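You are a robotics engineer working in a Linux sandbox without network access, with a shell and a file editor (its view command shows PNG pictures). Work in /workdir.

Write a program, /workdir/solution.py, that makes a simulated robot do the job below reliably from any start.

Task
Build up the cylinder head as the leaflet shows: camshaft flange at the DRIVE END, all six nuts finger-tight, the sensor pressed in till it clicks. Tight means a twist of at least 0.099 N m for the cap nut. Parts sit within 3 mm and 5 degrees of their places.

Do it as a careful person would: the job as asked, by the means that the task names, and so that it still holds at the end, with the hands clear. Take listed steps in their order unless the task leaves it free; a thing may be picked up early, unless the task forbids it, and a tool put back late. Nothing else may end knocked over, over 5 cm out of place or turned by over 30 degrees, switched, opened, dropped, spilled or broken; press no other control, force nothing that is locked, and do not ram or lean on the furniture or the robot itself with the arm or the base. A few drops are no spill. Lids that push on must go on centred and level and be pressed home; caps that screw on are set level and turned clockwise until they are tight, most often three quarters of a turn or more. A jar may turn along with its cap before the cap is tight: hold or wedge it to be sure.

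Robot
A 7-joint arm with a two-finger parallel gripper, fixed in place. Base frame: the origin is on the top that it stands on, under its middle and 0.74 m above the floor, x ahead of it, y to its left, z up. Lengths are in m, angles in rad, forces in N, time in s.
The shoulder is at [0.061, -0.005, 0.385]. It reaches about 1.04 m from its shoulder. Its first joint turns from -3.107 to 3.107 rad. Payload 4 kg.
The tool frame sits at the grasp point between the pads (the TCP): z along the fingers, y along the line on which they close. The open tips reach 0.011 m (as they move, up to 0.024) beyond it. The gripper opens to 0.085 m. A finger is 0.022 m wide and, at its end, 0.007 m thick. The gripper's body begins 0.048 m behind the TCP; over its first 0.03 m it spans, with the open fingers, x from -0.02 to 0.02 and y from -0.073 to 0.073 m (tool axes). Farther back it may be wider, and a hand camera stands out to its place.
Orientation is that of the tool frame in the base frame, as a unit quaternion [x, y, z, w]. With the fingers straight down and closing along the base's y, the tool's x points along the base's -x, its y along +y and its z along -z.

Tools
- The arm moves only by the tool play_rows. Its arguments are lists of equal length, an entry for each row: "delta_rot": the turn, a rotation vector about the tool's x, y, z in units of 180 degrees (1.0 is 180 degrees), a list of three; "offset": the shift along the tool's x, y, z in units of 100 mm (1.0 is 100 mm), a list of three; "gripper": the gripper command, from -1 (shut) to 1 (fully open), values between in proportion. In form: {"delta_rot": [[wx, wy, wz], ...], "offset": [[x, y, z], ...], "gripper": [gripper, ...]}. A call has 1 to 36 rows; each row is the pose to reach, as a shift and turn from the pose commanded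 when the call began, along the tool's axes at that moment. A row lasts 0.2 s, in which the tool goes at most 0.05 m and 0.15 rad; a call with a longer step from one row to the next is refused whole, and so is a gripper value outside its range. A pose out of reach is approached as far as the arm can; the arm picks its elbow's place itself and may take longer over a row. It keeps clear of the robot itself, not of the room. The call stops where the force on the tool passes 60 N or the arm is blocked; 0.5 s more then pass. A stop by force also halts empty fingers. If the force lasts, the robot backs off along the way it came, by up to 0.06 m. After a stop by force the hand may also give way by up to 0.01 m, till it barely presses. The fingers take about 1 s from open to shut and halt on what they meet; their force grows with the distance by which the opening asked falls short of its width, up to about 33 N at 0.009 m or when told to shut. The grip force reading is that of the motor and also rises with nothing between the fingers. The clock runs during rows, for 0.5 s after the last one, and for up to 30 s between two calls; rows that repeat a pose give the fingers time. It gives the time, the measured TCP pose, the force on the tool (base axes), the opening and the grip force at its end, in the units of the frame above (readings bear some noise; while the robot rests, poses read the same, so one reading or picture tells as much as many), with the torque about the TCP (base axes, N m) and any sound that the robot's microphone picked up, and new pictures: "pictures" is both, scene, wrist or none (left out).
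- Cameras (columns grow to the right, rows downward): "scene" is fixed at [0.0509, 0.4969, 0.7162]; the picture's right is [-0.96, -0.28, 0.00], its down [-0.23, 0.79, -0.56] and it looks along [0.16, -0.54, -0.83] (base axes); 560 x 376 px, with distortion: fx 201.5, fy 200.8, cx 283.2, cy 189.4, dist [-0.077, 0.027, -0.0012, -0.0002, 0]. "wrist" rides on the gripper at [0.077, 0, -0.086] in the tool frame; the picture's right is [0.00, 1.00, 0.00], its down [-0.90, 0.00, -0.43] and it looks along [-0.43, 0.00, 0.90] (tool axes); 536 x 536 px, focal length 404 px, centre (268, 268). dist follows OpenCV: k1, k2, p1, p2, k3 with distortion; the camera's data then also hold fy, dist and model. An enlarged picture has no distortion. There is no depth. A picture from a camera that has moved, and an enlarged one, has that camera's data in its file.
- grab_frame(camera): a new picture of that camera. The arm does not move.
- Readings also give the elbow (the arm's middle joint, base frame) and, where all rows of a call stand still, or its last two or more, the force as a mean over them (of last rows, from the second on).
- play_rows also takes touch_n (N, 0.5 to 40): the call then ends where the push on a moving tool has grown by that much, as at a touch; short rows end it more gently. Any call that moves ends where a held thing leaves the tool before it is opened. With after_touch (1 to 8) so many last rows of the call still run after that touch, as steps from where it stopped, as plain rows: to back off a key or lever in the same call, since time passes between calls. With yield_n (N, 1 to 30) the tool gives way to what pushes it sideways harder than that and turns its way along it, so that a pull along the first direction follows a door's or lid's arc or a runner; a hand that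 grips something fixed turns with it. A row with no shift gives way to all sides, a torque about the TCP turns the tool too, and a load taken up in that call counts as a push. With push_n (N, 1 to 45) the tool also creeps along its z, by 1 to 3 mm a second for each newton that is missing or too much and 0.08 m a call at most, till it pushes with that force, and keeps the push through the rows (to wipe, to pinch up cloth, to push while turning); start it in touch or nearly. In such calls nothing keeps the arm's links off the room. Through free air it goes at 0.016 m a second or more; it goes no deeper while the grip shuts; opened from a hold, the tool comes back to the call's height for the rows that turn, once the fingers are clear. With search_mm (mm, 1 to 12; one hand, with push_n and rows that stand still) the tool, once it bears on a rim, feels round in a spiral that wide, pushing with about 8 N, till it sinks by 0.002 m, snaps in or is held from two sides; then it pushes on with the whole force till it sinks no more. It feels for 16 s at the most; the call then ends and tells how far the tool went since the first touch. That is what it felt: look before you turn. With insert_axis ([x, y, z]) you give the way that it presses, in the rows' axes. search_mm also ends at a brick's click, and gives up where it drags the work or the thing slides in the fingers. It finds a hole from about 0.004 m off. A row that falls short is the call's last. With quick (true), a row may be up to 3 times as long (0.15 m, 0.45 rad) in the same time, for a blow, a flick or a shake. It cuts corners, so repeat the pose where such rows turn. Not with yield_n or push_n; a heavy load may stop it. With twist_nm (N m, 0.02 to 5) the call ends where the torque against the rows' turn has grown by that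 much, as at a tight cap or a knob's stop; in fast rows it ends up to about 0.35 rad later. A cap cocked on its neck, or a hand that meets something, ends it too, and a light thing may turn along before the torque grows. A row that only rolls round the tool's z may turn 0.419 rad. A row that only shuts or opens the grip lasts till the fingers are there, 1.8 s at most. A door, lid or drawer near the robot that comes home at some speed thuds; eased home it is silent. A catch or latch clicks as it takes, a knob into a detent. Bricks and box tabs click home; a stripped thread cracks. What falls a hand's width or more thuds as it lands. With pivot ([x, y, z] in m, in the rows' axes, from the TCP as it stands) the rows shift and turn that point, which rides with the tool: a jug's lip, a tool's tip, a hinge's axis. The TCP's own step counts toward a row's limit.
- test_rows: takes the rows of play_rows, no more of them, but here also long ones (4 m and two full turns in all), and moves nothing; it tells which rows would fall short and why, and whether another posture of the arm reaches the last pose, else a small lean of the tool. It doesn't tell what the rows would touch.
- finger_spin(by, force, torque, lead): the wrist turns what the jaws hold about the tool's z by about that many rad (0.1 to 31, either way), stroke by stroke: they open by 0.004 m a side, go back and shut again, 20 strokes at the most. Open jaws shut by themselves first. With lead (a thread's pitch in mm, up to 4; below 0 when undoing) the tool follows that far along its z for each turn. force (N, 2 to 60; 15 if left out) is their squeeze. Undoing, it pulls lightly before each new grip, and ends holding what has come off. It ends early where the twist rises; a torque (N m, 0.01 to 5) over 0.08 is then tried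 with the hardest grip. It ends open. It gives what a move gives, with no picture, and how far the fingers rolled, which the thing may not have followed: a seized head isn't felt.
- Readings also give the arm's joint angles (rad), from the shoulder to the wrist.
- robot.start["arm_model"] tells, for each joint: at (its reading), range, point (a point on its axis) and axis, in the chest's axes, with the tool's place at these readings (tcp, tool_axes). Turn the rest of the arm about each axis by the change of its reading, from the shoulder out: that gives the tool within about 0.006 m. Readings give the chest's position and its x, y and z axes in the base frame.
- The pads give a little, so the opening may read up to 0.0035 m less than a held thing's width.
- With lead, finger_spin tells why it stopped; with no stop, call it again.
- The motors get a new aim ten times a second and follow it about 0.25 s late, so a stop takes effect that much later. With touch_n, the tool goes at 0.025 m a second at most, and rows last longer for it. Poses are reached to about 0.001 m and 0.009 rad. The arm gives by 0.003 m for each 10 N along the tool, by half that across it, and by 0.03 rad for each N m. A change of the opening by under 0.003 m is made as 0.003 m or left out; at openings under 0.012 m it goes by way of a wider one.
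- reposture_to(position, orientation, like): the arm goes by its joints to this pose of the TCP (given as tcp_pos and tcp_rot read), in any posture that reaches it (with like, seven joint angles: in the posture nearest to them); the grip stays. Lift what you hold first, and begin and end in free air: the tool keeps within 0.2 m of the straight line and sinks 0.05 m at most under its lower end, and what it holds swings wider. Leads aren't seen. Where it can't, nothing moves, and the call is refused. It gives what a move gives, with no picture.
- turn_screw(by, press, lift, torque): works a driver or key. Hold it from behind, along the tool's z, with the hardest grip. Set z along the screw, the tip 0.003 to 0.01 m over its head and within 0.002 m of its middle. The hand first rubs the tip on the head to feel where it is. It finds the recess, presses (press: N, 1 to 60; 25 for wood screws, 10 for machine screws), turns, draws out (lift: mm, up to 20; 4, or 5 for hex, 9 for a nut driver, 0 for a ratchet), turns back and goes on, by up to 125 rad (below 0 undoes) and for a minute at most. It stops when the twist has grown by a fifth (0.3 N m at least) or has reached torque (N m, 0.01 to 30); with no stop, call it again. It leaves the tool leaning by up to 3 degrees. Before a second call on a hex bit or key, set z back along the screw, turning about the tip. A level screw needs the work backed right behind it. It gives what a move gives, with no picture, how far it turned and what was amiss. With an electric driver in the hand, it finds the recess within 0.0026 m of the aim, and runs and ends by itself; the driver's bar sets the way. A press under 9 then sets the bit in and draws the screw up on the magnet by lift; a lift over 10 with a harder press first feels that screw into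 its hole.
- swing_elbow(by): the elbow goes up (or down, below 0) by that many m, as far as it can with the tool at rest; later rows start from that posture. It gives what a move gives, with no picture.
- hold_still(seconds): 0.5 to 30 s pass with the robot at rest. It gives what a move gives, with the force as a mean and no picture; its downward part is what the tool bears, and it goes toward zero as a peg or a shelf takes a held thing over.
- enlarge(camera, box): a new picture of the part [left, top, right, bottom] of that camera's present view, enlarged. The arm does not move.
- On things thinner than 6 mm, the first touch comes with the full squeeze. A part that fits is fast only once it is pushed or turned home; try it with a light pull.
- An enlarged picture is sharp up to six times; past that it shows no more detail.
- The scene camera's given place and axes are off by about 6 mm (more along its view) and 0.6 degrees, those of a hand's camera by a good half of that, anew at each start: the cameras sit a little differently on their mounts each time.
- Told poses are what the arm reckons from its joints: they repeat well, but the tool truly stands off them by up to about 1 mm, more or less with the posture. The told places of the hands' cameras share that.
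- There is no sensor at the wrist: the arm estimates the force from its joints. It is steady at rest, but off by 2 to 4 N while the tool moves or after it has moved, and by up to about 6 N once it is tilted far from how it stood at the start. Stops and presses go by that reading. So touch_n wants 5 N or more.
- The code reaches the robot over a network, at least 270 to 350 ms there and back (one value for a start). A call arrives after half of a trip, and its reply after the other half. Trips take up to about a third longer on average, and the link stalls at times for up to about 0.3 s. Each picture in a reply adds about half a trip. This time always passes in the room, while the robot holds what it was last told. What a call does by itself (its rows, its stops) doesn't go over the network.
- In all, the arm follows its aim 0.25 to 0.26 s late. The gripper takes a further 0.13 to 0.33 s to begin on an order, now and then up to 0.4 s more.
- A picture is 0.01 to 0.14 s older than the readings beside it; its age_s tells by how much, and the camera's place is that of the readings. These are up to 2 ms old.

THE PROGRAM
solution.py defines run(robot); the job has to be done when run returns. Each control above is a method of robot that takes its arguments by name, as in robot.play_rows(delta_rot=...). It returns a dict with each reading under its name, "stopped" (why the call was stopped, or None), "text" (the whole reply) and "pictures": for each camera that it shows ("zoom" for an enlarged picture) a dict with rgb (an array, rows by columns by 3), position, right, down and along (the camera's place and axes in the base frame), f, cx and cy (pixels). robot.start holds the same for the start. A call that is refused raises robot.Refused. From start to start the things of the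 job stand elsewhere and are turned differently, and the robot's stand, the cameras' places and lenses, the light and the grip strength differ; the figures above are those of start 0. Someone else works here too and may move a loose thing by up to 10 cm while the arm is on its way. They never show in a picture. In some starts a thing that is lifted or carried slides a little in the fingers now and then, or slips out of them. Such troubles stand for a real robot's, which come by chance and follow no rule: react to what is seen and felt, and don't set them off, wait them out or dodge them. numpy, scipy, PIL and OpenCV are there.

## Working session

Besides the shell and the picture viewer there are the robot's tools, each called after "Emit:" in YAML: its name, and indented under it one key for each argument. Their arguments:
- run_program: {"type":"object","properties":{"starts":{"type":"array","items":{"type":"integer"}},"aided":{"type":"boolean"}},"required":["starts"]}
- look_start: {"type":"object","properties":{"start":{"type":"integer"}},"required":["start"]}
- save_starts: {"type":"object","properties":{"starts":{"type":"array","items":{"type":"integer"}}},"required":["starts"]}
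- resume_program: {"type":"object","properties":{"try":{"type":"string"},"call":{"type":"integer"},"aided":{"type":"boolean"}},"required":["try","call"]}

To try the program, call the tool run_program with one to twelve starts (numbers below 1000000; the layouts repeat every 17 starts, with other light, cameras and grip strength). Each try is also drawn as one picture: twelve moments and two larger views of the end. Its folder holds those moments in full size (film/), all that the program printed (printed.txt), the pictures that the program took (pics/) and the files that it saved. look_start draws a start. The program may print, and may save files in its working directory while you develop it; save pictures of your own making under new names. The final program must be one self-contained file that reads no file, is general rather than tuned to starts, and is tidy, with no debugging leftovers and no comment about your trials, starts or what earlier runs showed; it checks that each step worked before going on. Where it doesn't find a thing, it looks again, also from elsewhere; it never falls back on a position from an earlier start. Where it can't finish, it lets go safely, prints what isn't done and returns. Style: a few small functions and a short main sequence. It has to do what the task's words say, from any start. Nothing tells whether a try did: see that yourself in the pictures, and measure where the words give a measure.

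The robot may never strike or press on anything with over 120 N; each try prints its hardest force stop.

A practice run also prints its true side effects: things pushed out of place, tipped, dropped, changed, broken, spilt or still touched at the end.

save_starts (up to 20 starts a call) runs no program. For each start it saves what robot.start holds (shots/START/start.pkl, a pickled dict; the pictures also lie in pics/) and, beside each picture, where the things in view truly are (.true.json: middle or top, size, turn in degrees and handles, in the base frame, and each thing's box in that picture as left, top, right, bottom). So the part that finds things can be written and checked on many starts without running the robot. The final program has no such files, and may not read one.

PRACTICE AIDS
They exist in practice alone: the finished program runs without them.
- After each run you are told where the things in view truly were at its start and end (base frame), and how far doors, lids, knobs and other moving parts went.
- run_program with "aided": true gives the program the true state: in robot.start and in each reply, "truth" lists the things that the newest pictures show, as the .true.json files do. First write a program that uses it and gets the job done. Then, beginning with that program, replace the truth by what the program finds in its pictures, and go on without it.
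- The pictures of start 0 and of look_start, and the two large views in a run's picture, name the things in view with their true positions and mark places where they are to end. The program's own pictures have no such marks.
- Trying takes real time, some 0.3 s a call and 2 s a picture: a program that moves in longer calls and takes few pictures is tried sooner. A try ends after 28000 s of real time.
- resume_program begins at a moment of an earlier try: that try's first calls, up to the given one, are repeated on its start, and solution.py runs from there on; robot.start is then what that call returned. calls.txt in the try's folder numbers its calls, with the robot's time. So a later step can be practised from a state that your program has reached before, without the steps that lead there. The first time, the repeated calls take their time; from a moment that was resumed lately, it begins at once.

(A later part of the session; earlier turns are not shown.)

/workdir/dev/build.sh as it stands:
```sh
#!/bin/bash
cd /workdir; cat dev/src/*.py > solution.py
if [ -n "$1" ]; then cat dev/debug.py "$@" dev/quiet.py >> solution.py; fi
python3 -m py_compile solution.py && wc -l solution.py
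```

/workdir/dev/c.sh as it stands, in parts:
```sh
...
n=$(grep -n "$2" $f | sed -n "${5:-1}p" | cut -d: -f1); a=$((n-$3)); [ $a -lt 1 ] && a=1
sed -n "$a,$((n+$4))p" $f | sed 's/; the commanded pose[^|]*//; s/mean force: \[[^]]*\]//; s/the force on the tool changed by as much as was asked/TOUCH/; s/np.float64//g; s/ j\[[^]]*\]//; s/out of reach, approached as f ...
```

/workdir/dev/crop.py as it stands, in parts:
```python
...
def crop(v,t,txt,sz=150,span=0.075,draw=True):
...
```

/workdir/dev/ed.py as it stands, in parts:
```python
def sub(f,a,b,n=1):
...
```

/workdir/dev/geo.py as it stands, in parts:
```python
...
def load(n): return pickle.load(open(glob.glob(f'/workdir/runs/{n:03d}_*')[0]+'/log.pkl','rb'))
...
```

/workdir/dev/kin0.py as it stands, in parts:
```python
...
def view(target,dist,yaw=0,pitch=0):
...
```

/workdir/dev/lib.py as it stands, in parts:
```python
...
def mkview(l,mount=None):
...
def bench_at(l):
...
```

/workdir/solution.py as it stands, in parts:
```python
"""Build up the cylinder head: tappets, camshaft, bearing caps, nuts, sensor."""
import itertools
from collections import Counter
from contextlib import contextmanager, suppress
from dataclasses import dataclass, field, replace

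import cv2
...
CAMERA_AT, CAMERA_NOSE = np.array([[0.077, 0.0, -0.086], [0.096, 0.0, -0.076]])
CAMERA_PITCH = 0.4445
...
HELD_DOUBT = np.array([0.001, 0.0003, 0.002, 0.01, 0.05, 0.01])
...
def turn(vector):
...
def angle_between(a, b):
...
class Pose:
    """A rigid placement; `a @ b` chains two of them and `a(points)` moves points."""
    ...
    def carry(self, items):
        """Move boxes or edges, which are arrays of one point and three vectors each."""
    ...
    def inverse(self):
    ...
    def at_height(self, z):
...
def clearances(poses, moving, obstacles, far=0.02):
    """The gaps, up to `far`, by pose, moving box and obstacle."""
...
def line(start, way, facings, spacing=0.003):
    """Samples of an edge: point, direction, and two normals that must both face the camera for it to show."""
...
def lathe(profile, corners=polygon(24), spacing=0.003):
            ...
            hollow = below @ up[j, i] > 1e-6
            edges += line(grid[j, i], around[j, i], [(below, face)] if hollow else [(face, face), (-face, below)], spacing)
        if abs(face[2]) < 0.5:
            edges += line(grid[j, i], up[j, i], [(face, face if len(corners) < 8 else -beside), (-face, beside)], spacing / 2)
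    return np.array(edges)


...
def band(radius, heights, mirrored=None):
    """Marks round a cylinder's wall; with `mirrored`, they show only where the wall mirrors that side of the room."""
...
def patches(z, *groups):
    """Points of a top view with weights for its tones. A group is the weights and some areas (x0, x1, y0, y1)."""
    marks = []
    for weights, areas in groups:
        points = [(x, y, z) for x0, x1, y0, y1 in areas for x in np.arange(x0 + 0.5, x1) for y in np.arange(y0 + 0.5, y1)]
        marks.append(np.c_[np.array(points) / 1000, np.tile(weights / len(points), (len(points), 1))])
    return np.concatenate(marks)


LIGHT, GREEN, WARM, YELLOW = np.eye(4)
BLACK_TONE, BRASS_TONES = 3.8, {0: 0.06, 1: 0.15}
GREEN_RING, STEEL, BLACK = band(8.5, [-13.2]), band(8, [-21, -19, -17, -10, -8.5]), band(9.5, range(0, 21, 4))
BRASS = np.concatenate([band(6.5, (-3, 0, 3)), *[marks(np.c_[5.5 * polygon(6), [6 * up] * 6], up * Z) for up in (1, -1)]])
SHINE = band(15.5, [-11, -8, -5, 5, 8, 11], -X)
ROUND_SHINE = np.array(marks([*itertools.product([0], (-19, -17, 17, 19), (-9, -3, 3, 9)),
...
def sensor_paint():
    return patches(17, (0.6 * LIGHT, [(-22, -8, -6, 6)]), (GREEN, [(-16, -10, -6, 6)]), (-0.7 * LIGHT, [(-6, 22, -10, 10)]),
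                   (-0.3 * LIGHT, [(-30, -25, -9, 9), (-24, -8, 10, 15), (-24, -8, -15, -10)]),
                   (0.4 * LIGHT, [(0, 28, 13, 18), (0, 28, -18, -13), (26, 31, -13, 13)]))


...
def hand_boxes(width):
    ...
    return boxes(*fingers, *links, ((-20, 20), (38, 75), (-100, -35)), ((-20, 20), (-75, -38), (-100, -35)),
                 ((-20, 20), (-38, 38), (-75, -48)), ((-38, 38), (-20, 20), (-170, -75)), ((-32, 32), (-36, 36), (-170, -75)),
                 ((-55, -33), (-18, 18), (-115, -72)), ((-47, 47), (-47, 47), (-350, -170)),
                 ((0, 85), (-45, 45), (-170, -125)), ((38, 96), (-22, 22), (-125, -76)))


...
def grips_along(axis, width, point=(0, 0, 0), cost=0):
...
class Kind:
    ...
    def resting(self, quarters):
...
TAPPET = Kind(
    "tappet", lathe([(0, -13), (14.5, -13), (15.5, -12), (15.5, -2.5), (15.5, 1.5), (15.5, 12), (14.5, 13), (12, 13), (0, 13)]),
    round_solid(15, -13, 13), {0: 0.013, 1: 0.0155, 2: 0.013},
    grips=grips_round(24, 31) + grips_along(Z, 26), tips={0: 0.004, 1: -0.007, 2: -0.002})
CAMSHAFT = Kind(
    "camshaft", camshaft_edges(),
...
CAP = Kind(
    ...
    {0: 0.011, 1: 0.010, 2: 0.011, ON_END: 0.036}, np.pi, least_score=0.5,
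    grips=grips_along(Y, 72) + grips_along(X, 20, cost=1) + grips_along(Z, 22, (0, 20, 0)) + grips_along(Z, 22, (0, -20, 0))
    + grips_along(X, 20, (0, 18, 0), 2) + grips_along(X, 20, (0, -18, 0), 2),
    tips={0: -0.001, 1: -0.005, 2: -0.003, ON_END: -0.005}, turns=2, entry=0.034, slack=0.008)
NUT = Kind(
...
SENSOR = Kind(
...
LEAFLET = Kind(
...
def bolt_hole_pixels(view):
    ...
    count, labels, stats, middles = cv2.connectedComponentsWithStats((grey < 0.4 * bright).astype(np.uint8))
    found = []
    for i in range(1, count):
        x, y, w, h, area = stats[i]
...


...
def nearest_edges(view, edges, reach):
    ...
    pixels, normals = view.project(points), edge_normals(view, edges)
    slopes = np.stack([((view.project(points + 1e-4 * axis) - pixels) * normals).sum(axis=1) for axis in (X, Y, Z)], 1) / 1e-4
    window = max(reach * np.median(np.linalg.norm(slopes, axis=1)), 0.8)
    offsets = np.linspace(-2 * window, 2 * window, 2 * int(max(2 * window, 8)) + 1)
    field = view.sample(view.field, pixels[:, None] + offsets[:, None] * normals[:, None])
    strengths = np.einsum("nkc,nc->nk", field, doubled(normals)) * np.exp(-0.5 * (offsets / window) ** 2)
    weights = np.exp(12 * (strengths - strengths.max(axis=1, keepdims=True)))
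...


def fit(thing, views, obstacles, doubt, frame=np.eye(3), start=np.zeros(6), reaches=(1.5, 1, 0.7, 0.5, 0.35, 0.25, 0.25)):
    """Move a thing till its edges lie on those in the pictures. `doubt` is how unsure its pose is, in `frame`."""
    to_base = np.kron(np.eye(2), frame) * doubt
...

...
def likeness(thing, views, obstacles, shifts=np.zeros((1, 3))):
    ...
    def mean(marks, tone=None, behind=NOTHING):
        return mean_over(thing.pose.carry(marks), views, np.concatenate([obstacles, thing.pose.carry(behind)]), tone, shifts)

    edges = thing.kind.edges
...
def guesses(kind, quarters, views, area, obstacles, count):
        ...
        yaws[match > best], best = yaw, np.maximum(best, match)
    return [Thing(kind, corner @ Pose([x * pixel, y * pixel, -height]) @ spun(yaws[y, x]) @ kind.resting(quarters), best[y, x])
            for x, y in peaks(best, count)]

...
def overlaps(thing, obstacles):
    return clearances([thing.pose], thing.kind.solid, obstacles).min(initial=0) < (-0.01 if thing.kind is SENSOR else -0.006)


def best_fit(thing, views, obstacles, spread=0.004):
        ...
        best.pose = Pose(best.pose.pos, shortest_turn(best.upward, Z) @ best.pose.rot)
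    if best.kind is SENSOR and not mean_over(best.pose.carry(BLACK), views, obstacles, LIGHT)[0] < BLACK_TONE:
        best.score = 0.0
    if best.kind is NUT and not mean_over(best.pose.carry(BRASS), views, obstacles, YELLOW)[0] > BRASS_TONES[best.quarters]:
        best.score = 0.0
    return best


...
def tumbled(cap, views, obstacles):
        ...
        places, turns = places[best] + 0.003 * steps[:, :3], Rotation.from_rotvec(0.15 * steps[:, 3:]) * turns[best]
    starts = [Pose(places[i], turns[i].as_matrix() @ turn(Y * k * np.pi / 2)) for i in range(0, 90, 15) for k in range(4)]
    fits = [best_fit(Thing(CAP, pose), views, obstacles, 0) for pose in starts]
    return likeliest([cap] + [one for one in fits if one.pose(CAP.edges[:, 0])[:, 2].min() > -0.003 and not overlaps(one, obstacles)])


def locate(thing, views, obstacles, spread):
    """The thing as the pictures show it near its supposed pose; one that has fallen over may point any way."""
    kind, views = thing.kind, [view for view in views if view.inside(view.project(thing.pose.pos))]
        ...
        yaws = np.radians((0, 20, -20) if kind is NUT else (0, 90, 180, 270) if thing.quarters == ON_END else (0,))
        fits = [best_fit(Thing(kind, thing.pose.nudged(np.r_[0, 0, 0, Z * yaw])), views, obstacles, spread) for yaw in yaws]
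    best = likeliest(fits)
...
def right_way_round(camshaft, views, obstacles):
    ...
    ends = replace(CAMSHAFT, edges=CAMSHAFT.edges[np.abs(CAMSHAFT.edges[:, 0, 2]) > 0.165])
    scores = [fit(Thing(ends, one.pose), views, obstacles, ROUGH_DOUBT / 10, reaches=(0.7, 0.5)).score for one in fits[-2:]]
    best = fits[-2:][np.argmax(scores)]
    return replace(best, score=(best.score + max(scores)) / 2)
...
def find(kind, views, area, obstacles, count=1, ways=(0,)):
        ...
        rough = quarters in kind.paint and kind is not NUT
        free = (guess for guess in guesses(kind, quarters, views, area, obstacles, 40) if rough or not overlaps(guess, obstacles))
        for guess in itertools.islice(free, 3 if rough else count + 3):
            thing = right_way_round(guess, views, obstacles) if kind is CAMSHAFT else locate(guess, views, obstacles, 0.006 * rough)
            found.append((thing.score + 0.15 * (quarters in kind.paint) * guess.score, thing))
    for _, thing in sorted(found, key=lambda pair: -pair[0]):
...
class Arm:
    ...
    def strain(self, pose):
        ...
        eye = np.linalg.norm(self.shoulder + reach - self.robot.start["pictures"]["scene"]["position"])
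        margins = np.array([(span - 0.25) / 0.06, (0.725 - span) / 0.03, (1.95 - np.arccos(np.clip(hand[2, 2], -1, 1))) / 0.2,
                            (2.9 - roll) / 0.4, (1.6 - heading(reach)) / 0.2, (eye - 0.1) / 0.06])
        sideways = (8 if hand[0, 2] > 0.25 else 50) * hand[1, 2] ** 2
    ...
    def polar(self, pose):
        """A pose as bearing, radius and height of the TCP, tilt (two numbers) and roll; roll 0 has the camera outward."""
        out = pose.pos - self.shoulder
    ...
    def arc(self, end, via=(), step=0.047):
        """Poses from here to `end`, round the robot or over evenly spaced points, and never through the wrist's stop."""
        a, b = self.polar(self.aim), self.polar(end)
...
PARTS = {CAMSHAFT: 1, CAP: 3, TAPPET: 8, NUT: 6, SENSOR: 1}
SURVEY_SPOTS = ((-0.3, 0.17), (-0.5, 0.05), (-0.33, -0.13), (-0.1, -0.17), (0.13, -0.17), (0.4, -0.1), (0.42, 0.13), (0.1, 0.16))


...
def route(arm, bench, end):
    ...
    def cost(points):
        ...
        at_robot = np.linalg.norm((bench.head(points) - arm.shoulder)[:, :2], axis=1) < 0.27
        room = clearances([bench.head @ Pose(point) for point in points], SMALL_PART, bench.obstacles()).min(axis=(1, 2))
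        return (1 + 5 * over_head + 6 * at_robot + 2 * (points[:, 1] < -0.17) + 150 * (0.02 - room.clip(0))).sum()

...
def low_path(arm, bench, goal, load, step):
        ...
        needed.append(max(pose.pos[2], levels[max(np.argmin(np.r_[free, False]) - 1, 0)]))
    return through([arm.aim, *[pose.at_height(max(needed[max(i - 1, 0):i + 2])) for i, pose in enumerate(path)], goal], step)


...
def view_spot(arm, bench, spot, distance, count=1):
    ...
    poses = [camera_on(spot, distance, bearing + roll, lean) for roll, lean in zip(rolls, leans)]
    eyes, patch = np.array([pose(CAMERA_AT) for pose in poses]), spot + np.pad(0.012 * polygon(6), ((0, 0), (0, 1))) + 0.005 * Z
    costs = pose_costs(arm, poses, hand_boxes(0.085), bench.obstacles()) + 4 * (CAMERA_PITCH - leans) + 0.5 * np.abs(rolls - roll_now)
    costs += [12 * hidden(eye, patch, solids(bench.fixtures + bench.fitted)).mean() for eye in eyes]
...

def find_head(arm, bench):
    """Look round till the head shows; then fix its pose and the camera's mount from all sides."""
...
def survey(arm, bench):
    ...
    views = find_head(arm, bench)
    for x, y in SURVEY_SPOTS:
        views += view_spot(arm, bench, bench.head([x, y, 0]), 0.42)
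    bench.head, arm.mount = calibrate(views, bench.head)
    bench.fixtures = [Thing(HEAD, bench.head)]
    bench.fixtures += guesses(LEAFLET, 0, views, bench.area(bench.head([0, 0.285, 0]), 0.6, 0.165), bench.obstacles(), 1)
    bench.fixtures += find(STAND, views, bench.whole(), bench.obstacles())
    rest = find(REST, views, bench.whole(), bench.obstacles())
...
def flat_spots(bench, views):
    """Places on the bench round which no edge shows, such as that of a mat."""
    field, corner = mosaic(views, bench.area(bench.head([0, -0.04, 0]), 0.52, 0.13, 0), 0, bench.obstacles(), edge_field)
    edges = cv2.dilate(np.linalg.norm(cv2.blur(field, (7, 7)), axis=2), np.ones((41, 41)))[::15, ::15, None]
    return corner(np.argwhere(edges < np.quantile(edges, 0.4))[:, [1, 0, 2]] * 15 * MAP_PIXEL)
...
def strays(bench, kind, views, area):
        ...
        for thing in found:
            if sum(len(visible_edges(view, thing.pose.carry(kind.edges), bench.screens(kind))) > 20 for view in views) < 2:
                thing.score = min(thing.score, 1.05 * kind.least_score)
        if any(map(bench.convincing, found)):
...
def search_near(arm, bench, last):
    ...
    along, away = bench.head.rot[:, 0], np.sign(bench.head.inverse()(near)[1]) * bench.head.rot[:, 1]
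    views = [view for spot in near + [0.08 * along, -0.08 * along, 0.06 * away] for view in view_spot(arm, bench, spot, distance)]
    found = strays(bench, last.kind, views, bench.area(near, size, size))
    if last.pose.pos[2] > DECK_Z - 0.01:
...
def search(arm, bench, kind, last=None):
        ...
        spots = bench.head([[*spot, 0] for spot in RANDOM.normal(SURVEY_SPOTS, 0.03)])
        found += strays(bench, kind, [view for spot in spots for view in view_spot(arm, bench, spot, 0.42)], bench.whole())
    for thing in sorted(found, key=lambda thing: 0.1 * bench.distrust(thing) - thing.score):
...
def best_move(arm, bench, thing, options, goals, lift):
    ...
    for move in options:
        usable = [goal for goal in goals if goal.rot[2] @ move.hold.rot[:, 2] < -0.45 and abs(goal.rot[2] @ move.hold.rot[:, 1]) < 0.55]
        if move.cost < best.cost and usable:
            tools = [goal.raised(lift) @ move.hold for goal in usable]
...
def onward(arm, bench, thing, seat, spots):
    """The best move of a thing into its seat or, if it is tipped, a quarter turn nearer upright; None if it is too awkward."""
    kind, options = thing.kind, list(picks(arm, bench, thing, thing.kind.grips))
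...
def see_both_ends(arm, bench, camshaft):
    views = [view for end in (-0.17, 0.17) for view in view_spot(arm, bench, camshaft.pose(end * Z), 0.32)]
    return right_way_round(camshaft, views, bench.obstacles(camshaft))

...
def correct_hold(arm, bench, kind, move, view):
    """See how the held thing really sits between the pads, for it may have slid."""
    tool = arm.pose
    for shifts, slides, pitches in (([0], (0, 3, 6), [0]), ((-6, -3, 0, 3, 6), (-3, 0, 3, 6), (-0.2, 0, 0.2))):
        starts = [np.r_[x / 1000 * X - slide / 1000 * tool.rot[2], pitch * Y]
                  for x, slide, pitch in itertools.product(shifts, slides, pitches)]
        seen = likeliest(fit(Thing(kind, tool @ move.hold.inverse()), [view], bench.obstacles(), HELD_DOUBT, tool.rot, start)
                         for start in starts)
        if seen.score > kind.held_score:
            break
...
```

```bash
cd /workdir; export OMP_NUM_THREADS=1 OPENBLAS_NUM_THREADS=1; python3 - <<'E'
exec(open('dev/ed.py').read())
sub('05','''            edges += line(grid[j, i], around[j, i], [(below, face)] if hollow else [(face, face), (-face, below)], spacing)
''','''            facings = [(below, face)] if hollow else [(face, face), (-face, below)]
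            edges += line(grid[j, i], around[j, i], facings, spacing)
''')
sub('05','''            edges += line(grid[j, i], up[j, i], [(face, face if len(corners) < 8 else -beside), (-face, beside)], spacing / 2)
''','''            facings = [(face, face if len(corners) < 8 else -beside), (-face, beside)]
            edges += line(grid[j, i], up[j, i], facings, spacing / 2)
''')
sub('05','in areas for x in np.arange(x0','in areas\n                  for x in np.arange(x0')
sub('05','band(6.5, (-3, 0, 3)), *[marks','band(6.5, (-3, 0, 3)),\n                        *[marks')
sub('05','(-16, -10, -6, 6)]), (-0.7','(-16, -10, -6, 6)]),\n                   (-0.7')
sub('05','''(-170, -75)), ((-32, 32), (-36, 36), (-170, -75)),
                 ((-55, -33), (-18, 18), (-115, -72)), ((-47, 47), (-47, 47), (-350, -170)),
                 ((0, 85), (-45, 45), (-170, -125)), ((38''','''(-170, -75)),
                 ((-32, 32), (-36, 36), (-170, -75)), ((-55, -33), (-18, 18), (-115, -72)),
                 ((-47, 47), (-47, 47), (-350, -170)), ((0, 85), (-45, 45), (-170, -125)),
                 ((38''')
sub('05','(15.5, -2.5), (15.5, 1.5), (15.5, 12)','(15.5, -2.5),\n                     (15.5, 1.5), (15.5, 12)')
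sub('05','cost=1) + grips_along(Z, 22, (0, 20, 0))','cost=1)\n    + grips_along(Z, 22, (0, 20, 0))')
sub('15','''    slopes = np.stack([((view.project(points + 1e-4 * axis) - pixels) * normals).sum(axis=1) for axis in (X, Y, Z)], 1) / 1e-4
''','''    slopes = np.einsum("anc,nc->na", view.project(points + 1e-4 * np.eye(3)[:, None]) - pixels, normals) / 1e-4
''')
sub('15','start=np.zeros(6), reaches','start=np.zeros(6),\n        reaches')
sub('15','''        return mean_over(thing.pose.carry(marks), views, np.concatenate([obstacles, thing.pose.carry(behind)]), tone, shifts)
''','''        screens = np.concatenate([obstacles, thing.pose.carry(behind)])
        return mean_over(thing.pose.carry(marks), views, screens, tone, shifts)
''')
sub('15','''kind.resting(quarters), best[y, x])
            for x, y''','''kind.resting(quarters),
                  best[y, x]) for x, y''')
sub('15','''    return clearances([thing.pose], thing.kind.solid, obstacles).min(initial=0) < (-0.01 if thing.kind is SENSOR else -0.006)
''','''    depth = -clearances([thing.pose], thing.kind.solid, obstacles).min(initial=0)
    return depth > (0.01 if thing.kind is SENSOR else 0.006)


def toned_right(thing, views, obstacles):
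    """Whether a sensor's body is black, or a nut brass, in the pictures; other things always pass."""
    if thing.kind is SENSOR:
        return mean_over(thing.pose.carry(BLACK), views, obstacles, LIGHT)[0] < BLACK_TONE
    if thing.kind is NUT:
        return mean_over(thing.pose.carry(BRASS), views, obstacles, YELLOW)[0] > BRASS_TONES[thing.quarters]
    return True
''')
sub('15','''    if best.kind is SENSOR and not mean_over(best.pose.carry(BLACK), views, obstacles, LIGHT)[0] < BLACK_TONE:
        best.score = 0.0
    if best.kind is NUT and not mean_over(best.pose.carry(BRASS), views, obstacles, YELLOW)[0] > BRASS_TONES[best.quarters]:
        best.score = 0.0
    return best
''','''    return best if toned_right(best, views, obstacles) else replace(best, score=0.0)
''')
sub('15','''    starts = [Pose(places[i], turns[i].as_matrix() @ turn(Y * k * np.pi / 2)) for i in range(0, 90, 15) for k in range(4)]
''','''    starts = [Pose(places[i], turns[i].as_matrix() @ turn(Y * quarters * np.pi / 2))
              for i in range(0, 90, 15) for quarters in range(4)]
''')
sub('15','''    return likeliest([cap] + [one for one in fits if one.pose(CAP.edges[:, 0])[:, 2].min() > -0.003 and not overlaps(one, obstacles)])
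''','''    above_bench = [one for one in fits if one.pose(CAP.edges[:, 0])[:, 2].min() > -0.003]
    return likeliest([cap] + [one for one in above_bench if not overlaps(one, obstacles)])
''')
sub('15','views, obstacles, spread) for yaw in yaws]','views, obstacles, spread)\n                for yaw in yaws]')
sub('15','.score for one in fits[-2:]]','.score\n              for one in fits[-2:]]')
sub('15','obstacles, 40) if rough','obstacles, 40)\n                if rough')
sub('15','''            thing = right_way_round(guess, views, obstacles) if kind is CAMSHAFT else locate(guess, views, obstacles, 0.006 * rough)
''','''            thing = (right_way_round(guess, views, obstacles) if kind is CAMSHAFT
                     else locate(guess, views, obstacles, 0.006 * rough))
''')
sub('20','''        margins = np.array([(span - 0.25) / 0.06, (0.725 - span) / 0.03, (1.95 - np.arccos(np.clip(hand[2, 2], -1, 1))) / 0.2,
''','''        margins = np.array([(span - 0.25) / 0.06, (0.725 - span) / 0.03, (1.95 - angle_between(hand[2], Z)) / 0.2,
''')
sub('20','A pose as bearing, radius and height of the TCP, tilt (two numbers) and roll; roll 0 has the camera outward.','A pose as bearing, radius, height, tilt (two numbers) and roll; roll 0 has the camera outward.')
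sub('20',"or over evenly spaced points, and never through","or via evenly spaced points, never through")
sub('30','(-0.1, -0.17), (0.13','(-0.1, -0.17),\n                (0.13')
sub('30','''        room = clearances([bench.head @ Pose(point) for point in points], SMALL_PART, bench.obstacles()).min(axis=(1, 2))
''','''        room = clearances([bench.head @ Pose(p) for p in points], SMALL_PART, bench.obstacles()).min(axis=(1, 2))
''')
sub('30','''    return through([arm.aim, *[pose.at_height(max(needed[max(i - 1, 0):i + 2])) for i, pose in enumerate(path)], goal], step)
''','''    path = [pose.at_height(max(needed[max(i - 1, 0):i + 2])) for i, pose in enumerate(path)]
    return through([arm.aim, *path, goal], step)
''')
sub('30','''    eyes, patch = np.array([pose(CAMERA_AT) for pose in poses]), spot + np.pad''','''    eyes = np.array([pose(CAMERA_AT) for pose in poses])
    patch = spot + np.pad''')
sub('30','''bench.obstacles()) + 4 * (CAMERA_PITCH - leans)''','''bench.obstacles())
    costs += 4 * (CAMERA_PITCH - leans)''')
sub('30','''    bench.fixtures += guesses(LEAFLET, 0, views, bench.area(bench.head([0, 0.285, 0]), 0.6, 0.165), bench.obstacles(), 1)
''','''    behind_head = bench.area(bench.head([0, 0.285, 0]), 0.6, 0.165)
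    bench.fixtures += guesses(LEAFLET, 0, views, behind_head, bench.obstacles(), 1)
''')
sub('30','''    field, corner = mosaic(views, bench.area(bench.head([0, -0.04, 0]), 0.52, 0.13, 0), 0, bench.obstacles(), edge_field)
    edges = cv2.dilate(np.linalg.norm(cv2.blur(field,''','''    area = bench.area(bench.head([0, -0.04, 0]), 0.52, 0.13, 0)
    image, corner = mosaic(views, area, 0, bench.obstacles(), edge_field)
    edges = cv2.dilate(np.linalg.norm(cv2.blur(image,''')
sub('30','''            if sum(len(visible_edges(view, thing.pose.carry(kind.edges), bench.screens(kind))) > 20 for view in views) < 2:
''','''            edges = thing.pose.carry(kind.edges)
            if sum(len(visible_edges(view, edges, bench.screens(kind))) > 20 for view in views) < 2:
''')
sub('30','''    views = [view for spot in near + [0.08 * along, -0.08 * along, 0.06 * away] for view in view_spot(arm, bench, spot, distance)]
''','''    views = view_spots(arm, bench, near + [0.08 * along, -0.08 * along, 0.06 * away], distance)
''')
sub('30','[view for spot in spots for view in view_spot(arm, bench, spot, 0.42)]','view_spots(arm, bench, spots, 0.42)')
sub('30','''def find_head(''','''def view_spots(arm, bench, spots, distance):
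    return [view for spot in spots for view in view_spot(arm, bench, spot, distance)]


def find_head(''')
sub('30','''    for x, y in SURVEY_SPOTS:
        views += view_spot(arm, bench, bench.head([x, y, 0]), 0.42)
''','''    views += view_spots(arm, bench, bench.head([[x, y, 0] for x, y in SURVEY_SPOTS]), 0.42)
''')
sub('50','''    views = [view for end in (-0.17, 0.17) for view in view_spot(arm, bench, camshaft.pose(end * Z), 0.32)]
''','''    views = view_spots(arm, bench, camshaft.pose([-0.17 * Z, 0.17 * Z]), 0.32)
''')
sub('40','''        usable = [goal for goal in goals if goal.rot''','''        usable = [goal for goal in goals
                  if goal.rot''')
sub('40','nearer upright; None if it is too awkward.','nearer upright; None if too awkward.')
sub('50','''        seen = likeliest(fit(Thing(kind, tool @ move.hold.inverse()), [view], bench.obstacles(), HELD_DOUBT, tool.rot, start)
                         for start in starts)
''','''        seen = likeliest(fit(held, [view], bench.obstacles(), HELD_DOUBT, tool.rot, start) for start in starts)
''')
sub('50','''    tool = arm.pose
    for shifts''','''    tool = arm.pose
    held = Thing(kind, tool @ move.hold.inverse())
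    for shifts''')
sub('15','''    field = view.sample(view.field, pixels[:, None] + offsets[:, None] * normals[:, None])
    strengths = np.einsum("nkc,nc->nk", field,''','''    samples = view.sample(view.field, pixels[:, None] + offsets[:, None] * normals[:, None])
    strengths = np.einsum("nkc,nc->nk", samples,''')
sub('05','''    marks = []
    for weights''','''    found = []
    for weights''')
sub('05','marks.append(np.c_[np.array(points)','found.append(np.c_[np.array(points)')
sub('05','return np.concatenate(marks)','return np.concatenate(found)')
p='dev/src/60_job.py'; s=open(p).read().rstrip('\n')+'\n'; open(p,'w').write(s)
sub('00','''"""Build up the cylinder head: tappets, camshaft, bearing caps, nuts, sensor."""''','''"""Build up the cylinder head: tappets, camshaft, bearing caps, nuts, sensor.

The hand camera surveys the bench and finds each thing by fitting a model of its edges. A part is
looked at again before it is taken, in the fingers, and in its seat; one that has been moved or has
slipped is searched for, stood up if need be, and taken anew. The main sequence is at the end.
"""''')
E
dev/build.sh; awk 'length>120' solution.py; sed -i '1s/^/\n\n/' dev/debug.py; dev/build.sh dev/none.py; cat > dev/t.py <<'E'
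exec(open('dev/crop.py').read())
L=load(36,72); V=[mkview(l,np.array(L[20]['mount'])) for l in L[:14]]; b=bench_at(L[15]); old=b.loose; b.loose=[]
for k in PARTS:
    f=recognise(b,k,V,b.whole(),PARTS[k],[int(k in (CAMSHAFT,SENSOR))]); b.loose+=f
    print(k.name,[round(1000*min(np.linalg.norm(t.pose.pos-o.pose.pos) for o in old),1) for t in f])
print(len(flat_spots(b,V)))
E
python3 dev/t.py | sed 's/np.float64//g'
```

```text
1903 solution.py
    """The best move of a thing into its seat or, if it is tipped, a quarter turn nearer upright; None if too awkward."""
1973 solution.py
camshaft [(0.0)]
bearing cap [(0.0), (0.2), (0.0)]
tappet [(114.2), (0.0), (0.0), (0.0), (0.0), (0.0), (0.0), (0.0)]
nut [(0.0), (0.0), (0.0), (0.0), (0.1), (0.2)]
sensor [(0.2)]
302
```

```bash
cd /workdir; python3 - <<'E'
exec(open('dev/ed.py').read())
sub('40','or, if it is tipped, a quarter','or, if tipped, a quarter')
E
dev/build.sh dev/none.py; cp -r dev/src dev/src_037
```

```text
1973 solution.py
```

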